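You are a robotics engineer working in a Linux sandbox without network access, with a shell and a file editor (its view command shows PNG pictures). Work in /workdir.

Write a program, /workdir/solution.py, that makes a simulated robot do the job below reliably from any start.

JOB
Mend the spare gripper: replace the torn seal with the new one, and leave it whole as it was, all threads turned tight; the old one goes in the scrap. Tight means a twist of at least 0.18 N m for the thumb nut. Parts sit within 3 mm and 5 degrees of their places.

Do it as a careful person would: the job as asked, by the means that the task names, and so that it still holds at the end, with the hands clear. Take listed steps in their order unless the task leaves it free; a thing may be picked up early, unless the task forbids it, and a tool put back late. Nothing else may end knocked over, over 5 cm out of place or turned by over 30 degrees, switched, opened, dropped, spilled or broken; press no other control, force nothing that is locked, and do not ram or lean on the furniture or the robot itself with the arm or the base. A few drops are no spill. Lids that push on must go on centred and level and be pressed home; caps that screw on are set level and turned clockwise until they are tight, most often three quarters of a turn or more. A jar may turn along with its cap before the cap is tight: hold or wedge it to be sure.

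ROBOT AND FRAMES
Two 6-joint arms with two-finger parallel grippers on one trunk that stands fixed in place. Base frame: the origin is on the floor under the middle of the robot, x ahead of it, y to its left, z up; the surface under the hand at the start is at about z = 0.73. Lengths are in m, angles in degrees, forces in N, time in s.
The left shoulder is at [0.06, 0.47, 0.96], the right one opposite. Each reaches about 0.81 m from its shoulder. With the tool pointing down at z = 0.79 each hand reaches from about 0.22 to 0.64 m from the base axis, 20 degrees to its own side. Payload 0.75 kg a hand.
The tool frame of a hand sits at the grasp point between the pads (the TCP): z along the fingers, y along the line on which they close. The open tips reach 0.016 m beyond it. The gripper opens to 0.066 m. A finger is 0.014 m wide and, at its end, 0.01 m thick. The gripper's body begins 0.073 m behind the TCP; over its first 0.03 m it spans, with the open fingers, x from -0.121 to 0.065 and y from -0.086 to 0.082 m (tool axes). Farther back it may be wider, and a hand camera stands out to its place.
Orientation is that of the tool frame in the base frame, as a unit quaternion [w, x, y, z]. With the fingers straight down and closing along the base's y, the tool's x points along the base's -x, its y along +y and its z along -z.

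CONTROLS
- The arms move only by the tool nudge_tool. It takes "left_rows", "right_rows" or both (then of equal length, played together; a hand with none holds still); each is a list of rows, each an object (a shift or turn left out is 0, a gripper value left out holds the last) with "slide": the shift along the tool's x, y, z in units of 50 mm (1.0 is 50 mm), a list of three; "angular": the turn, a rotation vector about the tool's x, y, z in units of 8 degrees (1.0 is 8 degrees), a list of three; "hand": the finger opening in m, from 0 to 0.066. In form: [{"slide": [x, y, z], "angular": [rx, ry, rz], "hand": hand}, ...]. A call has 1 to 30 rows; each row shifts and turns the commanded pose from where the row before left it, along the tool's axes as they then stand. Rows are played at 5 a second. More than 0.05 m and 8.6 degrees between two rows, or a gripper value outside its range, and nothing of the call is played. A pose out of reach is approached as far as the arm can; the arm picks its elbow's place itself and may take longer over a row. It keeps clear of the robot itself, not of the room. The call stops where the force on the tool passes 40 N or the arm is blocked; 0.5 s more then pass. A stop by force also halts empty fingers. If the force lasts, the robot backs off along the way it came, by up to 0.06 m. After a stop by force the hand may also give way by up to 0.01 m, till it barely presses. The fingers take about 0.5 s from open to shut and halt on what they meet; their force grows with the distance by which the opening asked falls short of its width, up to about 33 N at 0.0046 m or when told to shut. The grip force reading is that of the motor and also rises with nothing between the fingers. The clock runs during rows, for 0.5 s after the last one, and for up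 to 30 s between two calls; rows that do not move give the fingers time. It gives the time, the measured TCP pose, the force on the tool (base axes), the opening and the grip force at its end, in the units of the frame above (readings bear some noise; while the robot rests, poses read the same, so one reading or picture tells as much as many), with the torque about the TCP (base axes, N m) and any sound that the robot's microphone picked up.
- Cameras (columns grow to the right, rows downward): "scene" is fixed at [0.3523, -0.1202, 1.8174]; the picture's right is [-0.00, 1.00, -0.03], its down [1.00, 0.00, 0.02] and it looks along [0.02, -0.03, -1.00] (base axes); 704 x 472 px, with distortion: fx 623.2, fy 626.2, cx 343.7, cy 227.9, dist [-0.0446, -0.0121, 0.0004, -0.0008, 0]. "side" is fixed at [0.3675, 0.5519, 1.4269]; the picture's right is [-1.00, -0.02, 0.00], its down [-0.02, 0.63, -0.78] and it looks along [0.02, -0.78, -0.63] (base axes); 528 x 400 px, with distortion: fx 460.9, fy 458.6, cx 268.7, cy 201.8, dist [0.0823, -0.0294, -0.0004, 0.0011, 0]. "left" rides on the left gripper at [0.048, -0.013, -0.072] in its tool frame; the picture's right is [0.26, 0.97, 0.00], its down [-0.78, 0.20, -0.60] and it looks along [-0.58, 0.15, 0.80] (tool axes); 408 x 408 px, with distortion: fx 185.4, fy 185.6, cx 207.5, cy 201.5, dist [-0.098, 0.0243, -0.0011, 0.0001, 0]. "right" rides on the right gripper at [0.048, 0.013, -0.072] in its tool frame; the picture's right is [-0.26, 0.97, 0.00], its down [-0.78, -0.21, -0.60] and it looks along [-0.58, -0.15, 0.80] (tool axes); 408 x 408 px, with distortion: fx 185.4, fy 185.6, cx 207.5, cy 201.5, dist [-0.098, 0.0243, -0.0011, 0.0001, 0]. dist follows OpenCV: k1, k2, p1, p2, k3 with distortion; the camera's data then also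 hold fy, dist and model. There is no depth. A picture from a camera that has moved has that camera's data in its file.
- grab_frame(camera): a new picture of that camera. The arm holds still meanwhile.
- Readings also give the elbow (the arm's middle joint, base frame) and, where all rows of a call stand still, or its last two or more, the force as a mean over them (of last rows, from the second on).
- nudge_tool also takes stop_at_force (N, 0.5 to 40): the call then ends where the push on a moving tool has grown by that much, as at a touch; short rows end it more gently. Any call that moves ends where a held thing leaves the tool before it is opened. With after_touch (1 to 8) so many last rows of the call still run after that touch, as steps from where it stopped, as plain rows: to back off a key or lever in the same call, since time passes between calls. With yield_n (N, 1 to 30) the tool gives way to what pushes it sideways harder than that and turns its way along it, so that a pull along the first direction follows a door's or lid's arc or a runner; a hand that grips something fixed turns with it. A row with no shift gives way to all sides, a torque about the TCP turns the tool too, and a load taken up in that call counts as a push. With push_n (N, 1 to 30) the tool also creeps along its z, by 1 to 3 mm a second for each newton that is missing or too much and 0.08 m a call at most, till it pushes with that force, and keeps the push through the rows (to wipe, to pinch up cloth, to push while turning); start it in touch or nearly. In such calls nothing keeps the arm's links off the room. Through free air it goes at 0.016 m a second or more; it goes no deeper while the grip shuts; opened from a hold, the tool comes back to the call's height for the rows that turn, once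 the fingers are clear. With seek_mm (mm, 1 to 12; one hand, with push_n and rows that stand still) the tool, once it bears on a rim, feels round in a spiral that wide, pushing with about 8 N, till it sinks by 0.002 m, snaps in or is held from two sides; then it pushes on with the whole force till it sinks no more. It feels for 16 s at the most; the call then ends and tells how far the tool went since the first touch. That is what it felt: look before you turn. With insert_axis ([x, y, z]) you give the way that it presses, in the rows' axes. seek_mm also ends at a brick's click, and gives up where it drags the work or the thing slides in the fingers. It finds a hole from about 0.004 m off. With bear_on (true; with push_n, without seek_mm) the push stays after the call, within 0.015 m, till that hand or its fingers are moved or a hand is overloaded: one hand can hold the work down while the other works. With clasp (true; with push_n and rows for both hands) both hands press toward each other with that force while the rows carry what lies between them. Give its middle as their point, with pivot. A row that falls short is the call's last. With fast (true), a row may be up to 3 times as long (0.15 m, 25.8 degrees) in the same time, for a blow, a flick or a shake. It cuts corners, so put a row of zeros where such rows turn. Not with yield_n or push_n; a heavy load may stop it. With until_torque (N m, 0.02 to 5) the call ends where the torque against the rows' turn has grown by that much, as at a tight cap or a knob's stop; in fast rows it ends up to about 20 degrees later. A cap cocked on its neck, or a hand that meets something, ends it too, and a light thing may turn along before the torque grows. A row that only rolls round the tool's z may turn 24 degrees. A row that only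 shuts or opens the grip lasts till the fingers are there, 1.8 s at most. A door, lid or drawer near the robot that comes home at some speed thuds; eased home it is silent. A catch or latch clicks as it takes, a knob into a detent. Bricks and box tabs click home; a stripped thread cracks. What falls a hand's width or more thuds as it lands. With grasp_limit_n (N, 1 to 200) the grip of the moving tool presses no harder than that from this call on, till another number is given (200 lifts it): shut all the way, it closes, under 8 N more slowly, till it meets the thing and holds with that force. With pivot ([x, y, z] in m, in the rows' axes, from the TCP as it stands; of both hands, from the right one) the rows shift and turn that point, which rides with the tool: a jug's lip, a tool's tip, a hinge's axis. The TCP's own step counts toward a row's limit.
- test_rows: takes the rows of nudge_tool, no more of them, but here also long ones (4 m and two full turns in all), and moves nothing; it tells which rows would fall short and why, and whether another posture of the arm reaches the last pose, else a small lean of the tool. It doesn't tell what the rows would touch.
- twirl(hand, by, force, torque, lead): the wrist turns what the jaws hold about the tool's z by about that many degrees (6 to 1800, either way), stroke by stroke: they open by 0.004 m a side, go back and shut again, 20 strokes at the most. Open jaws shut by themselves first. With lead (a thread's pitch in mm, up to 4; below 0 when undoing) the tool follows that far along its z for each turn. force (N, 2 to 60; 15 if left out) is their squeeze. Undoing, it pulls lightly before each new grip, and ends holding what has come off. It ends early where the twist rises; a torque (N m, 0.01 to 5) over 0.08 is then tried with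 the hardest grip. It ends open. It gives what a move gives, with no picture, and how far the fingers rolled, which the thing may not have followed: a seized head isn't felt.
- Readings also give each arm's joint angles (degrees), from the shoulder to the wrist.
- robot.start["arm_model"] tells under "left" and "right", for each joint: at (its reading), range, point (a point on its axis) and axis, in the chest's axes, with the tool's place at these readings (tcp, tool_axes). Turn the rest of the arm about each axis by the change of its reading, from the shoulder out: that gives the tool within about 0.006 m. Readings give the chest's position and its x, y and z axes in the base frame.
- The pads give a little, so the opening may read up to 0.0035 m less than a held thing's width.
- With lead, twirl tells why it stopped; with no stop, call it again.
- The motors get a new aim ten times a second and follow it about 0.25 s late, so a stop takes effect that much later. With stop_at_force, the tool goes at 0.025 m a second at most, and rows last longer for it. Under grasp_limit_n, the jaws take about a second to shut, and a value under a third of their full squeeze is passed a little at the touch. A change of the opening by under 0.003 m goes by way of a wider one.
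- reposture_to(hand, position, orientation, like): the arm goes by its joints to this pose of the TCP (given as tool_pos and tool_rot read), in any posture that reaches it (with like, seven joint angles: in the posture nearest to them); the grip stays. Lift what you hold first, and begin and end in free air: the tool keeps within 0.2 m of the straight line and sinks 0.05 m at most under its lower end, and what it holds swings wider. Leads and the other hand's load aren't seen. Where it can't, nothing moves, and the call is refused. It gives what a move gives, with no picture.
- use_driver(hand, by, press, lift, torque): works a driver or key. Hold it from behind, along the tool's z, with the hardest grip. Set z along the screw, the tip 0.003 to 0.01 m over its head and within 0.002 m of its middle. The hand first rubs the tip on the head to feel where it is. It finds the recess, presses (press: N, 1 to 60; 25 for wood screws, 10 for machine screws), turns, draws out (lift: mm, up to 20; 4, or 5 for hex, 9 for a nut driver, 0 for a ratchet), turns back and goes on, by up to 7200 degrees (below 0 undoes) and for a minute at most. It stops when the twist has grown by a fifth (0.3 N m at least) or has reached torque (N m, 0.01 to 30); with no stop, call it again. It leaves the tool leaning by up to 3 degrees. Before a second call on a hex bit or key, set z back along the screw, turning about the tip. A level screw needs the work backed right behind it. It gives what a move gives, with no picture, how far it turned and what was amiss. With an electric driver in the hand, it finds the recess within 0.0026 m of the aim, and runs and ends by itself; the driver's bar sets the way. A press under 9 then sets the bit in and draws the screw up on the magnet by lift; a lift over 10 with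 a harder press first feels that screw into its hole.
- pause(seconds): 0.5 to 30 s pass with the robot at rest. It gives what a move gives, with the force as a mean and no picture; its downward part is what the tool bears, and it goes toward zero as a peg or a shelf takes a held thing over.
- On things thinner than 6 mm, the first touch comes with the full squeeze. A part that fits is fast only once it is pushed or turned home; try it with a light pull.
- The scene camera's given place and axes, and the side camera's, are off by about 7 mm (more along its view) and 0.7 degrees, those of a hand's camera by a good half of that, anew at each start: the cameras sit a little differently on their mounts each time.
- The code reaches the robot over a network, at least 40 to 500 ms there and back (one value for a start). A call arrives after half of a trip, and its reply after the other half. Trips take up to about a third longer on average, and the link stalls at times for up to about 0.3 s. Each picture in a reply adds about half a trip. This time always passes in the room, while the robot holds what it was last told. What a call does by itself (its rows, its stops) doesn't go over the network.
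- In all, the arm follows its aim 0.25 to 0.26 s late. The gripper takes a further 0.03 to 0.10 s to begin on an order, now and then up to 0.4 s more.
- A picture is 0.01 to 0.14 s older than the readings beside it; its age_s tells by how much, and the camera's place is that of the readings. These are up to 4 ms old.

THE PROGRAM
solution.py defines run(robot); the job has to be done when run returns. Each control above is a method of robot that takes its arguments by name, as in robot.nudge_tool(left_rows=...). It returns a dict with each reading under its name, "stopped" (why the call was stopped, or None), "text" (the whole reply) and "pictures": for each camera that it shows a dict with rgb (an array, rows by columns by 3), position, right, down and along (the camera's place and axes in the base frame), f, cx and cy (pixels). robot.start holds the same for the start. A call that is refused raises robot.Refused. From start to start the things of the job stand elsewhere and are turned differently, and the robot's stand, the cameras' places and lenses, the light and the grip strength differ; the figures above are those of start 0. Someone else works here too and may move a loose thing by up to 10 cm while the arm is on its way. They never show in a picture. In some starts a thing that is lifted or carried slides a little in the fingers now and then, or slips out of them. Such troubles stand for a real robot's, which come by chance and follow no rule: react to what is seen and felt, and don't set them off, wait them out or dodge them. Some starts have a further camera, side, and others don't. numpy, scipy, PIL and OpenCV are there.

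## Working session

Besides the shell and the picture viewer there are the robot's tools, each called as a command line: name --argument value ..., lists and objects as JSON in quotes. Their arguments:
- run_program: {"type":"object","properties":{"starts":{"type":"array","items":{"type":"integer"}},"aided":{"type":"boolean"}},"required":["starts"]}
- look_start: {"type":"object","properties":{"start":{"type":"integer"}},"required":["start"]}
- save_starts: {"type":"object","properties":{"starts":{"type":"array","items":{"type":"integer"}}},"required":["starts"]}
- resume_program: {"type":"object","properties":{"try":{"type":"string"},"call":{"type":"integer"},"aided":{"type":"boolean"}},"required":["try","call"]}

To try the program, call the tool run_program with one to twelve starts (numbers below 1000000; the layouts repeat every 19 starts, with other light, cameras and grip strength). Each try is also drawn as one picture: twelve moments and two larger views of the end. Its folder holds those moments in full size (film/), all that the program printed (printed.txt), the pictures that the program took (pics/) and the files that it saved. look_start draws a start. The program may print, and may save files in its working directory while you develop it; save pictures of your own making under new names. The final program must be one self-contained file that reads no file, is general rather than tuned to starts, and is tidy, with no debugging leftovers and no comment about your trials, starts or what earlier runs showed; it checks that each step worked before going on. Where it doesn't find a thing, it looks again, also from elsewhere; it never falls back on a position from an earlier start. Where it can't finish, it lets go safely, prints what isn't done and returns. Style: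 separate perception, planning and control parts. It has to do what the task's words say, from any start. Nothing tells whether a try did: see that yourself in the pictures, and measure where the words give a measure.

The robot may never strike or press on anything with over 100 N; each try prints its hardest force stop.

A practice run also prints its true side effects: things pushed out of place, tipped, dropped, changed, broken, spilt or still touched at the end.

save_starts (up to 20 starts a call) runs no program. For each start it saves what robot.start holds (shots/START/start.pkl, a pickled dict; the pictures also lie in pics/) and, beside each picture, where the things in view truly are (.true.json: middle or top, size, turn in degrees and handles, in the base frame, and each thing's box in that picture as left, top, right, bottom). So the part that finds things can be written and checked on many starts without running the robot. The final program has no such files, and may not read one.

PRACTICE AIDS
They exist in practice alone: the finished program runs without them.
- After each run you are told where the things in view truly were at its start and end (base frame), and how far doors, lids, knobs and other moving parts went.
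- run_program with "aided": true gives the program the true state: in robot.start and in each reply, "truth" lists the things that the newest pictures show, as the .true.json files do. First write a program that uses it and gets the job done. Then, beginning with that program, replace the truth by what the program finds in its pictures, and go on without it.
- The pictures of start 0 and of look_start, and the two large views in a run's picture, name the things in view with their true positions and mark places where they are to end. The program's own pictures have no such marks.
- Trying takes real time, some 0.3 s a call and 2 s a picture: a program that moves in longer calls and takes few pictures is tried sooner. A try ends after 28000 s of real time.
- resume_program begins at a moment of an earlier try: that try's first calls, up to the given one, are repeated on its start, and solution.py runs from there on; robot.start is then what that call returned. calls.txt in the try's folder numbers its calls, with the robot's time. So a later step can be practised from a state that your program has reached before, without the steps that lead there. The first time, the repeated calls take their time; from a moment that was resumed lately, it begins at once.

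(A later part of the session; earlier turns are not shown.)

run_program --starts '[174,175,176,177,178,179,180,181,182,183,184,185]' --aided false

```text
start 174: the program ran to its end; ended at 982 s after 389 calls; force stops 1, the hardest at 48 N; side effects: none; picture: runs/058_start174/film.png
truly, at the start (base frame, m): seal middle [0.303, 0.013, 0.749], turned -54.0 degrees; cover plate middle [0.364, -0.18, 0.856], turned -90.0 degrees; thumb nut middle [0.364, -0.117, 0.869], turned -90.0 degrees; gripper finger middle [0.364, -0.157, 0.901], turned -90.0 degrees; thumb nut middle [0.364, -0.243, 0.869], turned -90.0 degrees; gripper finger middle [0.364, -0.203, 0.901], turned 90.0 degrees; torn seal middle [0.364, -0.18, 0.847], turned -90.0 degrees; scrap top [0.454, -0.45, 0.733], turned -90.0 degrees; seal block middle [0.303, 0.013, 0.737], turned -54.0 degrees; scrap tray middle [0.454, -0.45, 0.745], turned -90.0 degrees; leaflet middle [0.646, -0.166, 0.863], turned -95.0 degrees
truly, at the end (base frame, m): seal middle [0.363, -0.181, 0.847], turned -90.0 degrees; cover plate middle [0.363, -0.181, 0.856], turned -90.0 degrees; thumb nut middle [0.364, -0.117, 0.869], turned -108.0 degrees; gripper finger middle [0.364, -0.157, 0.901], turned -90.0 degrees; thumb nut middle [0.364, -0.243, 0.869], turned 42.0 degrees; gripper finger middle [0.364, -0.203, 0.901], turned 91.0 degrees; torn seal middle [0.456, -0.452, 0.739], turned -90.0 degrees; scrap top [0.451, -0.45, 0.733], turned -90.0 degrees; beaker middle [0.464, 0.395, 0.771], turned 90.0 degrees; scrap tray middle [0.451, -0.45, 0.745], turned -90.0 degrees

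start 175: the program ran to its end; ended at 957 s after 412 calls; force stops 0; side effects: none; picture: runs/058_start175/film.png
truly, at the start (base frame, m): seal middle [0.396, 0.103, 0.749], turned -78.0 degrees; cover plate middle [0.414, -0.13, 0.856], turned -90.0 degrees; thumb nut middle [0.414, -0.067, 0.869], turned -90.0 degrees; gripper finger middle [0.414, -0.107, 0.901], turned -90.0 degrees; thumb nut middle [0.414, -0.193, 0.869], turned -90.0 degrees; gripper finger middle [0.414, -0.153, 0.901], turned 90.0 degrees; torn seal middle [0.414, -0.13, 0.847], turned -90.0 degrees; scrap top [0.504, -0.4, 0.733], turned -90.0 degrees; seal block middle [0.396, 0.103, 0.737], turned -78.0 degrees; scrap tray middle [0.504, -0.4, 0.745], turned -90.0 degrees; leaflet middle [0.675, -0.042, 0.863], turned -86.0 degrees
truly, at the end (base frame, m): seal middle [0.415, -0.129, 0.847], turned -90.0 degrees; cover plate middle [0.415, -0.129, 0.856], turned -90.0 degrees; thumb nut middle [0.414, -0.067, 0.869], turned -101.0 degrees; gripper finger middle [0.414, -0.107, 0.901], turned -89.0 degrees; thumb nut middle [0.414, -0.193, 0.869], turned -128.0 degrees; gripper finger middle [0.414, -0.153, 0.901], turned 90.0 degrees; torn seal middle [0.507, -0.399, 0.739], turned -90.0 degrees; scrap top [0.508, -0.4, 0.733], turned -90.0 degrees; garnish board middle [0.349, 0.445, 0.803], turned 0.0 degrees; garnish board middle [0.349, 0.49, 0.803], turned 0.0 degrees; garnish board middle [0.349, 0.535, 0.803], turned 0.0 degrees; board block middle [0.349, 0.49, 0.743], turned -90.0 degrees; beaker middle [0.514, 0.445, 0.771], turned 90.0 degrees; scrap tray middle [0.508, -0.4, 0.745], turned -90.0 degrees; beaker middle [0.514, 0.545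, 0.771], turned 90.0 degrees; seal block middle [0.397, 0.103, 0.737], turned -78.0 degrees
trying again: the new seal is not where it was

start 176: the program ran to its end; ended at 991 s after 432 calls; force stops 0; side effects: none; picture: runs/058_start176/film.png
truly, at the start (base frame, m): seal middle [0.558, 0.114, 0.749], turned -92.0 degrees; cover plate middle [0.414, -0.13, 0.856], turned -90.0 degrees; thumb nut middle [0.414, -0.067, 0.869], turned -90.0 degrees; gripper finger middle [0.414, -0.107, 0.901], turned -90.0 degrees; thumb nut middle [0.414, -0.193, 0.869], turned -90.0 degrees; gripper finger middle [0.414, -0.153, 0.901], turned 90.0 degrees; torn seal middle [0.414, -0.13, 0.847], turned -90.0 degrees; scrap top [0.504, -0.4, 0.733], turned -90.0 degrees; seal block middle [0.558, 0.114, 0.737], turned -92.0 degrees; scrap tray middle [0.504, -0.4, 0.745], turned -90.0 degrees; leaflet middle [0.708, -0.175, 0.863], turned -91.0 degrees
truly, at the end (base frame, m): seal middle [0.413, -0.13, 0.847], turned -90.0 degrees; cover plate middle [0.413, -0.131, 0.856], turned -90.0 degrees; thumb nut middle [0.414, -0.067, 0.869], turned -123.0 degrees; gripper finger middle [0.414, -0.107, 0.901], turned -89.0 degrees; thumb nut middle [0.414, -0.193, 0.869], turned -106.0 degrees; gripper finger middle [0.414, -0.153, 0.901], turned 90.0 degrees; torn seal middle [0.504, -0.397, 0.739], turned -90.0 degrees; scrap top [0.505, -0.4, 0.733], turned -90.0 degrees; garnish board middle [0.349, 0.445, 0.803], turned 0.0 degrees; garnish board middle [0.349, 0.49, 0.803], turned 0.0 degrees; garnish board middle [0.349, 0.535, 0.803], turned 0.0 degrees; board block middle [0.349, 0.49, 0.743], turned -90.0 degrees; beaker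 middle [0.514, 0.445, 0.771], turned 90.0 degrees; scrap tray middle [0.505, -0.4, 0.745], turned -90.0 degrees; beaker middle [0.514, 0.545, 0.771], turned 90.0 degrees

start 177: the program ran to its end; ended at 973 s after 400 calls; force stops 0; side effects: none; picture: runs/058_start177/film.png
truly, at the start (base frame, m): seal middle [0.378, 0.046, 0.749], turned -55.0 degrees; cover plate middle [0.414, -0.13, 0.856], turned -90.0 degrees; thumb nut middle [0.414, -0.067, 0.869], turned -90.0 degrees; gripper finger middle [0.414, -0.107, 0.901], turned -90.0 degrees; thumb nut middle [0.414, -0.193, 0.869], turned -90.0 degrees; gripper finger middle [0.414, -0.153, 0.901], turned 90.0 degrees; torn seal middle [0.414, -0.13, 0.847], turned -90.0 degrees; scrap top [0.504, -0.4, 0.733], turned -90.0 degrees; seal block middle [0.378, 0.046, 0.737], turned -55.0 degrees; leaflet middle [0.704, -0.164, 0.863], turned -93.0 degrees; scrap tray middle [0.504, -0.4, 0.745], turned -90.0 degrees
truly, at the end (base frame, m): seal middle [0.413, -0.131, 0.847], turned -90.0 degrees; cover plate middle [0.414, -0.13, 0.856], turned -90.0 degrees; thumb nut middle [0.414, -0.067, 0.869], turned -103.0 degrees; gripper finger middle [0.414, -0.107, 0.901], turned -90.0 degrees; thumb nut middle [0.414, -0.193, 0.869], turned -53.0 degrees; gripper finger middle [0.414, -0.153, 0.901], turned 90.0 degrees; torn seal middle [0.51, -0.401, 0.739], turned -90.0 degrees; scrap top [0.511, -0.4, 0.733], turned -90.0 degrees; garnish board middle [0.349, 0.445, 0.803], turned 0.0 degrees; garnish board middle [0.349, 0.49, 0.803], turned 0.0 degrees; board block middle [0.349, 0.49, 0.743], turned -90.0 degrees; beaker middle [0.514, 0.445, 0.771], turned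 90.0 degrees; scrap tray middle [0.511, -0.4, 0.745], turned -90.0 degrees; seal block middle [0.379, 0.045, 0.737], turned -55.0 degrees

start 178: the program ran to its end; ended at 965 s after 412 calls; force stops 0; side effects: none; picture: runs/058_start178/film.png
truly, at the start (base frame, m): seal middle [0.496, 0.031, 0.749], turned -80.0 degrees; cover plate middle [0.364, -0.13, 0.856], turned -90.0 degrees; thumb nut middle [0.364, -0.067, 0.869], turned -90.0 degrees; gripper finger middle [0.364, -0.107, 0.901], turned -90.0 degrees; thumb nut middle [0.364, -0.193, 0.869], turned -90.0 degrees; gripper finger middle [0.364, -0.153, 0.901], turned 90.0 degrees; torn seal middle [0.364, -0.13, 0.847], turned -90.0 degrees; scrap top [0.454, -0.4, 0.733], turned -90.0 degrees; seal block middle [0.496, 0.031, 0.737], turned -80.0 degrees; scrap tray middle [0.454, -0.4, 0.745], turned -90.0 degrees; leaflet middle [0.663, -0.054, 0.863], turned -91.0 degrees
truly, at the end (base frame, m): seal middle [0.364, -0.129, 0.847], turned -90.0 degrees; cover plate middle [0.364, -0.131, 0.856], turned -90.0 degrees; thumb nut middle [0.364, -0.067, 0.869], turned -112.0 degrees; gripper finger middle [0.364, -0.107, 0.901], turned -89.0 degrees; thumb nut middle [0.364, -0.193, 0.869], turned -104.0 degrees; gripper finger middle [0.364, -0.153, 0.901], turned 91.0 degrees; torn seal middle [0.457, -0.398, 0.739], turned -91.0 degrees; scrap top [0.455, -0.4, 0.733], turned -90.0 degrees; garnish board middle [0.299, 0.445, 0.803], turned 0.0 degrees; garnish board middle [0.299, 0.49, 0.803], turned 0.0 degrees; beaker middle [0.464, 0.445, 0.771], turned 90.0 degrees; board block middle [0.299, 0.49, 0.743], turned -90.0 degrees; scrap tray middle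 [0.455, -0.4, 0.745], turned -90.0 degrees; beaker middle [0.464, 0.545, 0.771], turned 90.0 degrees
trying again: the finger lies otherwise than planned

start 179: the program ran to its end; ended at 969 s after 408 calls; force stops 0; side effects: none; picture: runs/058_start179/film.png
truly, at the start (base frame, m): seal middle [0.448, 0.038, 0.749], turned -63.0 degrees; cover plate middle [0.414, -0.13, 0.856], turned -90.0 degrees; thumb nut middle [0.414, -0.067, 0.869], turned -90.0 degrees; gripper finger middle [0.414, -0.107, 0.901], turned -90.0 degrees; thumb nut middle [0.414, -0.193, 0.869], turned -90.0 degrees; gripper finger middle [0.414, -0.153, 0.901], turned 90.0 degrees; torn seal middle [0.414, -0.13, 0.847], turned -90.0 degrees; scrap top [0.389, -0.281, 0.733], turned -21.0 degrees; seal block middle [0.448, 0.038, 0.737], turned -63.0 degrees; scrap tray middle [0.389, -0.281, 0.745], turned -21.0 degrees; leaflet middle [0.673, -0.024, 0.863], turned -95.0 degrees
truly, at the end (base frame, m): seal middle [0.413, -0.13, 0.847], turned -90.0 degrees; cover plate middle [0.414, -0.129, 0.856], turned -90.0 degrees; thumb nut middle [0.414, -0.067, 0.869], turned 37.0 degrees; gripper finger middle [0.414, -0.107, 0.901], turned -90.0 degrees; thumb nut middle [0.414, -0.193, 0.869], turned -41.0 degrees; gripper finger middle [0.414, -0.153, 0.901], turned 90.0 degrees; torn seal middle [0.401, -0.292, 0.739], turned -18.0 degrees; scrap top [0.392, -0.282, 0.733], turned -16.0 degrees; garnish board middle [0.349, 0.445, 0.803], turned 0.0 degrees; garnish board middle [0.349, 0.49, 0.803], turned 0.0 degrees; garnish board middle [0.349, 0.535, 0.803], turned 0.0 degrees; scrap tray middle [0.392, -0.282, 0.745], turned -16.0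 degrees; board block middle [0.349, 0.49, 0.743], turned -90.0 degrees; beaker middle [0.514, 0.445, 0.771], turned 90.0 degrees; beaker middle [0.514, 0.545, 0.771], turned 90.0 degrees

start 180: the program ran to its end; ended at 2655 s after 875 calls; force stops 2, the hardest at 44 N; side effects: gr finger1 on the floor; picture: runs/058_start180/film.png
truly, at the start (base frame, m): seal middle [0.362, 0.076, 0.749], turned -78.0 degrees; cover plate middle [0.414, -0.13, 0.856], turned -90.0 degrees; thumb nut middle [0.414, -0.067, 0.869], turned -90.0 degrees; gripper finger middle [0.414, -0.107, 0.901], turned -90.0 degrees; thumb nut middle [0.414, -0.193, 0.869], turned -90.0 degrees; gripper finger middle [0.414, -0.153, 0.901], turned 90.0 degrees; torn seal middle [0.414, -0.13, 0.847], turned -90.0 degrees; scrap top [0.504, -0.4, 0.733], turned -90.0 degrees; seal block middle [0.362, 0.076, 0.737], turned -78.0 degrees; scrap tray middle [0.504, -0.4, 0.745], turned -90.0 degrees; leaflet middle [0.668, -0.014, 0.863], turned -93.0 degrees
truly, at the end (base frame, m): seal middle [0.414, -0.129, 0.847], turned -90.0 degrees; cover plate middle [0.414, -0.129, 0.856], turned -90.0 degrees; thumb nut middle [0.414, -0.067, 0.869], turned 115.0 degrees; gripper finger middle [0.363, -0.48, 0.769], turned -60.0 degrees; thumb nut middle [0.414, -0.193, 0.869], turned -124.0 degrees; gripper finger middle [0.059, -0.265, 0.012], turned 55.0 degrees; torn seal middle [0.505, -0.398, 0.739], turned -90.0 degrees; scrap top [0.5, -0.4, 0.733], turned -90.0 degrees; garnish board middle [0.349, 0.445, 0.803], turned 0.0 degrees; garnish board middle [0.349, 0.49, 0.803], turned 0.0 degrees; garnish board middle [0.349, 0.535, 0.803], turned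 0.0 degrees; board block middle [0.349, 0.49, 0.743], turned -90.0 degrees; beaker middle [0.514, 0.445, 0.771], turned 90.0 degrees; scrap tray middle [0.5, -0.4, 0.745], turned -90.0 degrees; beaker middle [0.514, 0.545, 0.771], turned 90.0 degrees; seal block middle [0.363, 0.075, 0.737], turned -78.0 degrees
trying again: the cover plate slipped out of the jaws
trying again: the cover plate cannot be pushed that way
trying again: there is no way to take the cover plate
trying again: there is no way to take the cover plate
trying again: there is no way to take the cover plate
trying again: the cover plate cannot be pushed that way
trying again: the thumb nut slipped out of the jaws
trying again: the thumb nut slipped out of the jaws
trying again: the finger is not where it was
trying again: the finger is not where it was
trying again: there is no way to take the finger
trying again: the finger is not where it was
trying again: the finger is not where it was
trying again: there is no way to take the finger
trying again: there is no way to take the finger
trying again: the finger is not where it was
trying again: there is no way to take the finger
trying again: there is no way to take the finger
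trying again: the finger is not where it was
trying again: there is no way to take the finger
trying again: the finger is not where it was
trying again: the finger is not where it was
trying again: the finger is not where it was
trying again: the finger is not where it was
trying again: there is no way to take the finger
trying again: there is no way to take the finger
trying again: there is no way to take the finger
trying again: the finger is not where it was
trying again: the finger is not where it was
stopped: the finger could not be brought to the seat
not done: finger to the seat
not done: finger to the seat

start 181: the program ran to its end; ended at 941 s after 396 calls; force stops 0; side effects: none; picture: runs/058_start181/film.png
truly, at the start (base frame, m): seal middle [0.369, 0.078, 0.749], turned -100.0 degrees; cover plate middle [0.364, -0.13, 0.856], turned -90.0 degrees; thumb nut middle [0.364, -0.067, 0.869], turned -90.0 degrees; gripper finger middle [0.364, -0.107, 0.901], turned -90.0 degrees; thumb nut middle [0.364, -0.193, 0.869], turned -90.0 degrees; gripper finger middle [0.364, -0.153, 0.901], turned 90.0 degrees; torn seal middle [0.364, -0.13, 0.847], turned -90.0 degrees; scrap top [0.454, -0.4, 0.733], turned -90.0 degrees; scrap tray middle [0.454, -0.4, 0.745], turned -90.0 degrees; seal block middle [0.369, 0.078, 0.737], turned -100.0 degrees; leaflet middle [0.638, -0.074, 0.863], turned -87.0 degrees
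truly, at the end (base frame, m): seal middle [0.364, -0.129, 0.847], turned -90.0 degrees; cover plate middle [0.364, -0.129, 0.856], turned -90.0 degrees; thumb nut middle [0.364, -0.067, 0.869], turned -103.0 degrees; gripper finger middle [0.364, -0.107, 0.901], turned -90.0 degrees; thumb nut middle [0.364, -0.193, 0.869], turned -120.0 degrees; gripper finger middle [0.364, -0.153, 0.901], turned 90.0 degrees; torn seal middle [0.459, -0.399, 0.739], turned -90.0 degrees; scrap top [0.459, -0.4, 0.733], turned -90.0 degrees; beaker middle [0.464, 0.445, 0.771], turned 90.0 degrees; scrap tray middle [0.459, -0.4, 0.745], turned -90.0 degrees; seal block middle [0.368, 0.078, 0.737], turned -100.0 degrees

start 182: the program ran to its end; ended at 1001 s after 406 calls; force stops 0; side effects: none; picture: runs/058_start182/film.png
truly, at the start (base frame, m): seal middle [0.324, 0.02, 0.749], turned -110.0 degrees; cover plate middle [0.364, -0.13, 0.856], turned -90.0 degrees; thumb nut middle [0.364, -0.067, 0.869], turned -90.0 degrees; gripper finger middle [0.364, -0.107, 0.901], turned -90.0 degrees; thumb nut middle [0.364, -0.193, 0.869], turned -90.0 degrees; gripper finger middle [0.364, -0.153, 0.901], turned 90.0 degrees; torn seal middle [0.364, -0.13, 0.847], turned -90.0 degrees; scrap top [0.454, -0.4, 0.733], turned -90.0 degrees; seal block middle [0.324, 0.02, 0.737], turned -110.0 degrees; scrap tray middle [0.454, -0.4, 0.745], turned -90.0 degrees; leaflet middle [0.636, -0.017, 0.863], turned -83.0 degrees
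truly, at the end (base frame, m): seal middle [0.363, -0.131, 0.847], turned -90.0 degrees; cover plate middle [0.363, -0.13, 0.856], turned -90.0 degrees; thumb nut middle [0.364, -0.067, 0.869], turned -142.0 degrees; gripper finger middle [0.364, -0.107, 0.901], turned -90.0 degrees; thumb nut middle [0.364, -0.193, 0.869], turned -76.0 degrees; gripper finger middle [0.364, -0.153, 0.901], turned 90.0 degrees; torn seal middle [0.455, -0.398, 0.739], turned -90.0 degrees; scrap top [0.455, -0.4, 0.733], turned -90.0 degrees; garnish board middle [0.299, 0.445, 0.803], turned 0.0 degrees; garnish board middle [0.299, 0.49, 0.803], turned 0.0 degrees; garnish board middle [0.299, 0.535, 0.803], turned 0.0 degrees; board block middle [0.299, 0.49, 0.743], turned -90.0 degrees; beaker middle [0.464, 0.445, 0.771], turned 90.0 degrees; scrap tray middle [0.455, -0.4, 0.745], turned -90.0 degrees; beaker middle [0.464, 0.545, 0.771], turned 90.0 degrees

start 183: the program ran to its end; ended at 988 s after 401 calls; force stops 0; side effects: none; picture: runs/058_start183/film.png
truly, at the start (base frame, m): seal middle [0.354, 0.12, 0.749], turned -78.0 degrees; cover plate middle [0.364, -0.13, 0.856], turned -90.0 degrees; thumb nut middle [0.364, -0.067, 0.869], turned -90.0 degrees; gripper finger middle [0.364, -0.107, 0.901], turned -90.0 degrees; thumb nut middle [0.364, -0.193, 0.869], turned -90.0 degrees; gripper finger middle [0.364, -0.153, 0.901], turned 90.0 degrees; torn seal middle [0.364, -0.13, 0.847], turned -90.0 degrees; scrap top [0.454, -0.4, 0.733], turned -90.0 degrees; seal block middle [0.354, 0.12, 0.737], turned -78.0 degrees; leaflet middle [0.645, -0.198, 0.863], turned -87.0 degrees; scrap tray middle [0.454, -0.4, 0.745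], turned -90.0 degrees
truly, at the end (base frame, m): seal middle [0.364, -0.13, 0.847], turned -90.0 degrees; cover plate middle [0.364, -0.129, 0.856], turned -90.0 degrees; thumb nut middle [0.364, -0.067, 0.869], turned -96.0 degrees; gripper finger middle [0.364, -0.107, 0.901], turned -89.0 degrees; thumb nut middle [0.364, -0.193, 0.869], turned -148.0 degrees; gripper finger middle [0.364, -0.153, 0.901], turned 90.0 degrees; torn seal middle [0.465, -0.4, 0.739], turned -90.0 degrees; scrap top [0.464, -0.399, 0.733], turned -90.0 degrees; garnish board middle [0.299, 0.445, 0.803], turned 0.0 degrees; beaker middle [0.464, 0.445, 0.771], turned 90.0 degrees; board block middle [0.299, 0.49, 0.743], turned -90.0 degrees; scrap tray middle [0.464, -0.399, 0.745], turned -90.0 degrees; seal block middle [0.354, 0.119, 0.737], turned -77.0 degrees; leaflet middle [0.645, -0.198, 0.863], turned -87.0 degrees

start 184: the program ran to its end; ended at 1101 s after 436 calls; force stops 0; side effects: none; picture: runs/058_start184/film.png
truly, at the start (base frame, m): seal middle [0.469, 0.1, 0.749], turned -60.0 degrees; cover plate middle [0.414, -0.13, 0.856], turned -90.0 degrees; thumb nut middle [0.414, -0.067, 0.869], turned -90.0 degrees; gripper finger middle [0.414, -0.107, 0.901], turned -90.0 degrees; thumb nut middle [0.414, -0.193, 0.869], turned -90.0 degrees; gripper finger middle [0.414, -0.153, 0.901], turned 90.0 degrees; torn seal middle [0.414, -0.13, 0.847], turned -90.0 degrees; scrap top [0.504, -0.4, 0.733], turned -90.0 degrees; seal block middle [0.469, 0.1, 0.737], turned -60.0 degrees; leaflet middle [0.698, -0.176, 0.863], turned -96.0 degrees
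truly, at the end (base frame, m): seal middle [0.414, -0.129, 0.847], turned -90.0 degrees; cover plate middle [0.414, -0.13, 0.856], turned -90.0 degrees; thumb nut middle [0.414, -0.067, 0.869], turned -36.0 degrees; gripper finger middle [0.414, -0.107, 0.901], turned -89.0 degrees; thumb nut middle [0.414, -0.193, 0.869], turned -49.0 degrees; gripper finger middle [0.414, -0.153, 0.901], turned 90.0 degrees; torn seal middle [0.508, -0.399, 0.739], turned -90.0 degrees; scrap top [0.505, -0.4, 0.733], turned -90.0 degrees; scrap tray middle [0.505, -0.4, 0.745], turned -90.0 degrees; seal block middle [0.469, 0.1, 0.737], turned -60.0 degrees
trying again: the new seal is not where it was

start 185: the program ran to its end; ended at 930 s after 393 calls; force stops 0; side effects: none; picture: runs/058_start185/film.png
truly, at the start (base frame, m): seal middle [0.372, 0.09, 0.749], turned -115.0 degrees; cover plate middle [0.414, -0.13, 0.856], turned -90.0 degrees; thumb nut middle [0.414, -0.067, 0.869], turned -90.0 degrees; gripper finger middle [0.414, -0.107, 0.901], turned -90.0 degrees; thumb nut middle [0.414, -0.193, 0.869], turned -90.0 degrees; gripper finger middle [0.414, -0.153, 0.901], turned 90.0 degrees; torn seal middle [0.414, -0.13, 0.847], turned -90.0 degrees; scrap top [0.504, -0.4, 0.733], turned -90.0 degrees; seal block middle [0.372, 0.09, 0.737], turned -115.0 degrees; scrap tray middle [0.504, -0.4, 0.745], turned -90.0 degrees; leaflet middle [0.708, -0.166, 0.863], turned -86.0 degrees
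truly, at the end (base frame, m): seal middle [0.414, -0.131, 0.847], turned -89.0 degrees; cover plate middle [0.414, -0.13, 0.856], turned -90.0 degrees; thumb nut middle [0.414, -0.067, 0.869], turned -109.0 degrees; gripper finger middle [0.414, -0.107, 0.901], turned -89.0 degrees; thumb nut middle [0.414, -0.193, 0.869], turned -105.0 degrees; gripper finger middle [0.414, -0.153, 0.901], turned 90.0 degrees; torn seal middle [0.511, -0.401, 0.739], turned -90.0 degrees; scrap top [0.51, -0.399, 0.733], turned -90.0 degrees; garnish board middle [0.349, 0.445, 0.803], turned 0.0 degrees; garnish board middle [0.349, 0.49, 0.803], turned 0.0 degrees; garnish board middle [0.349, 0.535, 0.803], turned 0.0 degrees; board block middle [0.349, 0.49, 0.743], turned -90.0 degrees; beaker middle [0.514, 0.445, 0.771], turned 90.0 degrees; scrap tray middle [0.51, -0.399, 0.745], turned -90.0 degrees; seal block middle [0.372, 0.09, 0.737], turned -115.0 degrees
```

View /workdir/runs/058_start180/film.png

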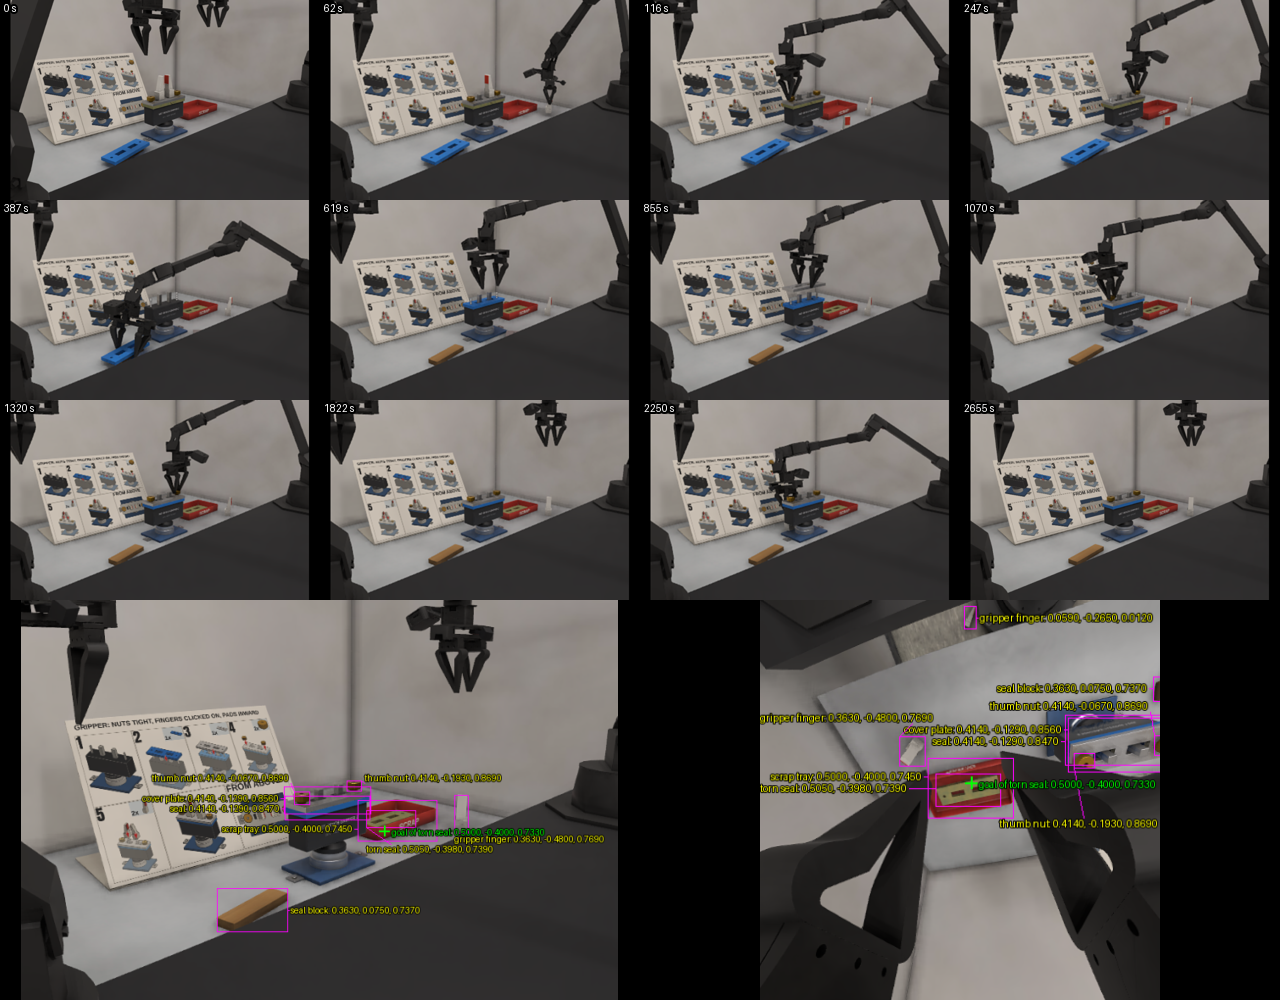

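```bash
cd /workdir; ls runs/058_start180 runs/058_start180/film; ls runs/058_start180/pics | grep png | wc -l; cat runs/058_start180/printed.txt | head -50; head -c 1500 runs/058_start180/calls.txt; cat calls.py | head -40; cat mont.py
```

```text
runs/058_start180:
calls.txt
film
film.png
pics
printed.txt
solution.py

runs/058_start180/film:
00_0s.png
01_62s.png
02_116s.png
03_247s.png
04_387s.png
05_619s.png
06_855s.png
07_1070s.png
08_1320s.png
09_1822s.png
10_2250s.png
11_2655s.png
219
trying again: the cover plate slipped out of the jaws
trying again: the cover plate cannot be pushed that way
trying again: there is no way to take the cover plate
trying again: there is no way to take the cover plate
trying again: there is no way to take the cover plate
trying again: the cover plate cannot be pushed that way
trying again: the thumb nut slipped out of the jaws
trying again: the thumb nut slipped out of the jaws
trying again: the finger is not where it was
trying again: the finger is not where it was
trying again: there is no way to take the finger
trying again: the finger is not where it was
trying again: the finger is not where it was
trying again: there is no way to take the finger
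trying again: there is no way to take the finger
trying again: the finger is not where it was
trying again: there is no way to take the finger
trying again: there is no way to take the finger
trying again: the finger is not where it was
trying again: there is no way to take the finger
trying again: the finger is not where it was
trying again: the finger is not where it was
trying again: the finger is not where it was
trying again: the finger is not where it was
trying again: there is no way to take the finger
trying again: there is no way to take the finger
trying again: there is no way to take the finger
trying again: the finger is not where it was
trying again: the finger is not where it was
stopped: the finger could not be brought to the seat
not done: finger to the seat
not done: finger to the seat
1 2.5 s nudge_tool
2 2.5 s grab_frame
3 7.3 s nudge_tool
4 7.3 s grab_frame
5 11.2 s nudge_tool
6 11.3 s grab_frame
7 17.4 s nudge_tool
8 17.5 s grab_frame
9 24.2 s nudge_tool
10 25.0 s nudge_tool
11 25.1 s grab_frame
12 29.6 s nudge_tool
13 33.8 s nudge_tool
14 33.8 s grab_frame
15 37.8 s nudge_tool
16 37.8 s grab_frame
17 44.2 s nudge_tool
18 48.8 s nudge_tool
19 48.8 s grab_frame
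20 51.1 s nudge_tool
21 53.9 s nudge_tool
22 55.1 s nudge_tool
23 61.7 s nudge_tool
24 63.9 s nudge_tool
25 65.7 s nudge_tool
26 68.1 s nudge_tool
27 71.3 s nudge_tool
28 71.3 s grab_frame
29 76.9 s nudge_tool
30 77.0 s grab_frame
31 79.3 s nudge_tool
32 82.1 s nudge_tool
33 83.2 s nudge_tool
34 88.2 s nudge_tool
35 90.4 s nudge_tool
36 92.2 s nudge_tool
37 94.6 s nudge_tool
38 97.8 s nudge_tool
39 97.9 s grab_frame
40 102.8 s nudge_tool
41 102.9 s grab_frame
42 105.2 s nudge_tool
43 107.5 s nudge_tool
44 108.8 s nudge_tool
45 110.2 s nudge_tool
46 111.3 s nudge_tool
47 112.4 s nudge_tool
48 116.0 s nudge_tool
49 117.2 s nudge_tool
50 120.8 s nudge_tool
51 121.9 s nudge_tool
52 125.5 s nudge_tool
53 126.9 s nudge_tool
54 128.2 s nudge_tool
55 131.8 s nudge_tool
56 133.0 s nudge_tool
57 136.5 s nudge_tool
58 137.9 s nudge_tool
59 141.5 s nudge_tool
60 142.7 s nudge_tool
61 146.2 s nudge_tool
62 147.4 s nudge_tool
63 148.8 s nudge_tool
64 152.6 s nudge_tool
65 153.7 s nudge_tool
66 157.3 s nudge_tool
67 158.7 s nudge_tool
68 160.0 s nudge_tool
69 163.6 s nudge_tool
70 164.8 s nudge_tool
71 168.4 s nimport pickle,numpy as np,sys,glob
class U(pickle.Unpickler):
    def persistent_load(u,i): return type('X',(),{})
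    def find_class(u,m,n):
        try: return super().find_class(m,n)
        except Exception: return type(n,(),{})
def calls(run):
    log=U(open(glob.glob('runs/%s*/log.pkl'%run)[0],'rb')).load()
    return [e for e in log if e[0] in('nudge_tool','grab_frame','pause')]
if __name__=='__main__':
    cs=calls(sys.argv[1]);off=int(sys.argv[4]) if len(sys.argv)>4 else 0
    for i in range(int(sys.argv[2]),int(sys.argv[3])+1):
        n,kw,r=cs[i-1-off]
        if n=='nudge_tool':
            s='right' if 'right_rows' in kw else 'left'
            print(i,s,len(kw[s+'_rows']),r[s+'_tool_pos'],r[s+'_wrist_force'],r[s+'_moment'],r[s+'_gripper_width'],r[s+'_finger_force'],(r['stopped'] or '')[:90])
        else: print(i,n)
import sys,cv2,numpy as np
def mont(ims,cols,out,scale=1,labels=None):
    ims=[cv2.resize(i,None,fx=scale,fy=scale,interpolation=cv2.INTER_CUBIC if scale>1 else cv2.INTER_AREA) if scale!=1 else i.copy() for i in ims]
    h=max(i.shape[0] for i in ims);w=max(i.shape[1] for i in ims)
    rows=(len(ims)+cols-1)//cols
    M=np.zeros((rows*h,cols*w,3),np.uint8)
    for k,i in enumerate(ims):
        if labels: cv2.putText(i,labels[k],(3,14),cv2.FONT_HERSHEY_SIMPLEX,0.5,(0,255,255),1)
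        M[k//cols*h:k//cols*h+i.shape[0],k%cols*w:k%cols*w+i.shape[1]]=i
    cv2.imwrite(out,M)
if __name__=='__main__':
    cols=int(sys.argv[1]);scale=float(sys.argv[2]);fs=sys.argv[3:]
    mont([cv2.imread(f) for f in fs],cols,'/workdir/tmp/m.png',scale,[f.split('/')[-1][:-4] for f in fs])
```

```bash
cd /workdir; ls runs/058_start180/pics | grep png | head -120 | tr '\n' ' '; python3 mont.py 6 0.62 $(ls runs/058_start180/pics/*.png | grep -v "scene\|side" | sed -n 21,50p)
```

```text
000_left.png 000_right.png 000_scene.png 000_side.png 002_right.png 005_left.png 007_right.png 010_right.png 014_right.png 018_left.png 021_left.png 025_right.png 037_right.png 040_right.png 052_right.png 055_right.png 113_right.png 115_right.png 169_right.png 172_right.png 181_right.png 183_right.png 188_right.png 195_right.png 197_right.png 205_right.png 217_right.png 220_right.png 228_right.png 230_right.png 237_right.png 248_right.png 250_right.png 254_left.png 263_right.png 265_right.png 272_right.png 276_left.png 286_right.png 289_left.png 298_right.png 300_right.png 303_right.png 305_right.png 307_right.png 315_right.png 318_left.png 328_right.png 330_right.png 339_right.png 342_right.png 348_right.png 357_right.png 359_right.png 367_right.png 369_right.png 373_right.png 378_right.png 388_right.png 390_right.png 393_right.png 402_right.png 404_right.png 410_right.png 420_right.png 422_right.png 491_right.png 493_right.png 502_right.png 504_right.png 509_right.png 515_right.png 517_right.png 573_right.png 575_right.png 580_right.png 590_right.png 592_right.png 594_right.png 596_right.png 605_right.png 607_right.png 613_right.png 620_right.png 622_right.png 624_right.png 626_right.png 628_right.png 630_right.png 632_right.png 634_right.png 636_right.png 638_right.png 644_right.png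 651_right.png 653_right.png 655_right.png 657_right.png 659_right.png 661_right.png 663_right.png 665_right.png 667_right.png 670_right.png 672_right.png 674_right.png 676_right.png 678_right.png 680_right.png 682_right.png 684_right.png 686_right.png 688_right.png 690_right.png 694_right.png 696_right.png 698_right.png 700_right.png 702_right.png 704_right.png 
```

View /workdir/tmp/m.png

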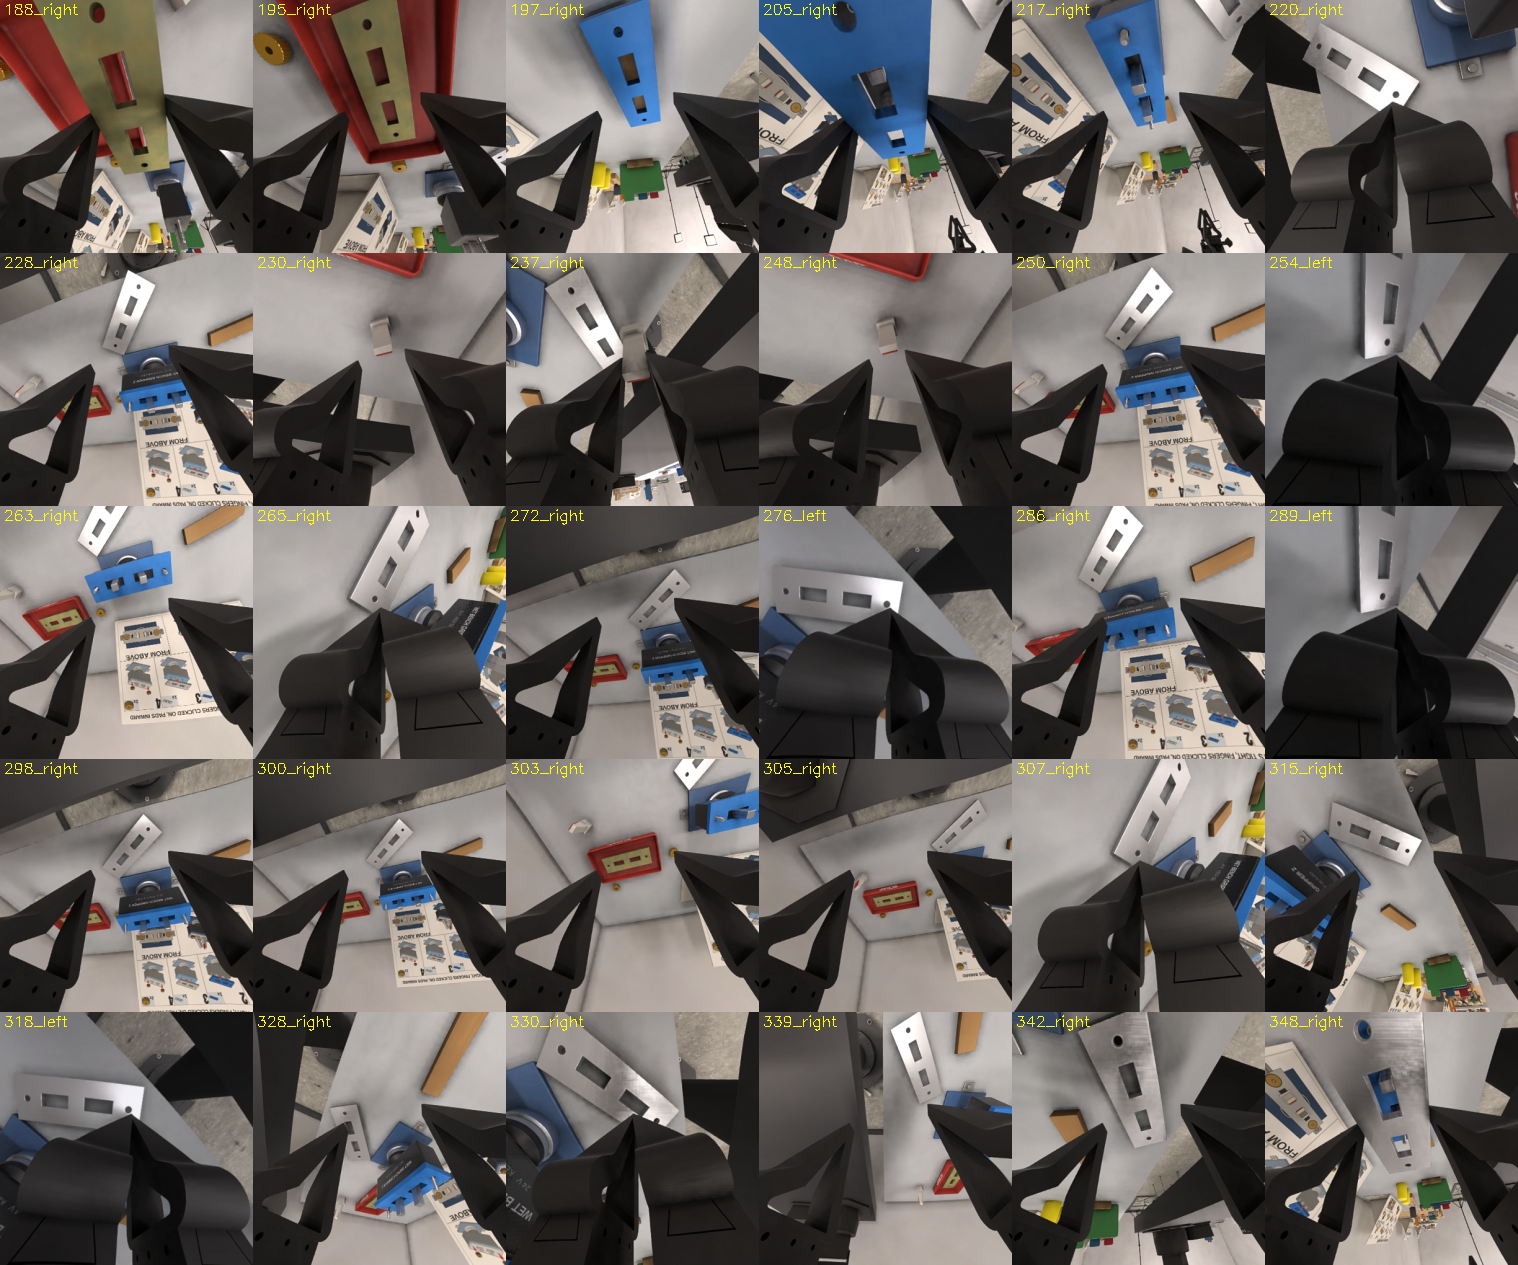

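```bash
cd /workdir; python3 mont.py 4 0.9 runs/058_start180/pics/{040,052,055,113,115,169,172,181,183,188,195,197}_right.png; cp tmp/m.png tmp/m1.png; python3 mont.py 2 1 runs/058_start180/film/0[345]_*.png; awk '$1>=140 && $1<=200' runs/058_start180/calls.txt | tr '\n' ';'
```

```text
140 331.0 s nudge_tool;141 333.1 s nudge_tool;142 334.3 s nudge_tool;143 338.4 s nudge_tool;144 339.7 s nudge_tool;145 342.3 s nudge_tool;146 347.1 s nudge_tool;147 347.2 s grab_frame;148 352.4 s nudge_tool;149 352.5 s grab_frame;150 354.8 s nudge_tool;151 356.9 s nudge_tool;152 358.6 s nudge_tool;153 364.4 s nudge_tool;154 364.5 s grab_frame;155 367.5 s nudge_tool;156 369.7 s nudge_tool;157 371.5 s nudge_tool;158 373.3 s nudge_tool;159 375.9 s nudge_tool;160 375.9 s grab_frame;161 381.9 s nudge_tool;162 382.0 s grab_frame;163 384.3 s nudge_tool;164 387.1 s nudge_tool;165 388.4 s nudge_tool;166 389.8 s nudge_tool;167 391.5 s nudge_tool;168 396.3 s nudge_tool;169 396.3 s grab_frame;170 398.7 s nudge_tool;171 400.1 s nudge_tool;172 401.4 s nudge_tool;173 403.4 s nudge_tool;174 404.8 s nudge_tool;175 406.8 s nudge_tool;176 412.3 s nudge_tool;177 415.1 s nudge_tool;178 417.1 s nudge_tool;179 420.3 s nudge_tool;180 420.4 s grab_frame;181 427.5 s nudge_tool;182 428.4 s nudge_tool;183 428.5 s grab_frame;184 432.1 s nudge_tool;185 433.5 s nudge_tool;186 434.9 s nudge_tool;187 437.4 s nudge_tool;188 440.6 s nudge_tool;189 446.4 s nudge_tool;190 446.5 s grab_frame;191 454.2 s nudge_tool;192 454.2 s grab_frame;193 456.5 s nudge_tool;194 458.7 s nudge_tool;195 459.9 s nudge_tool;196 466.5 s nudge_tool;197 470.5 s nudge_tool;198 470.5 s grab_frame;199 474.2 s nudge_tool;200 477.4 s nudge_tool;
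```

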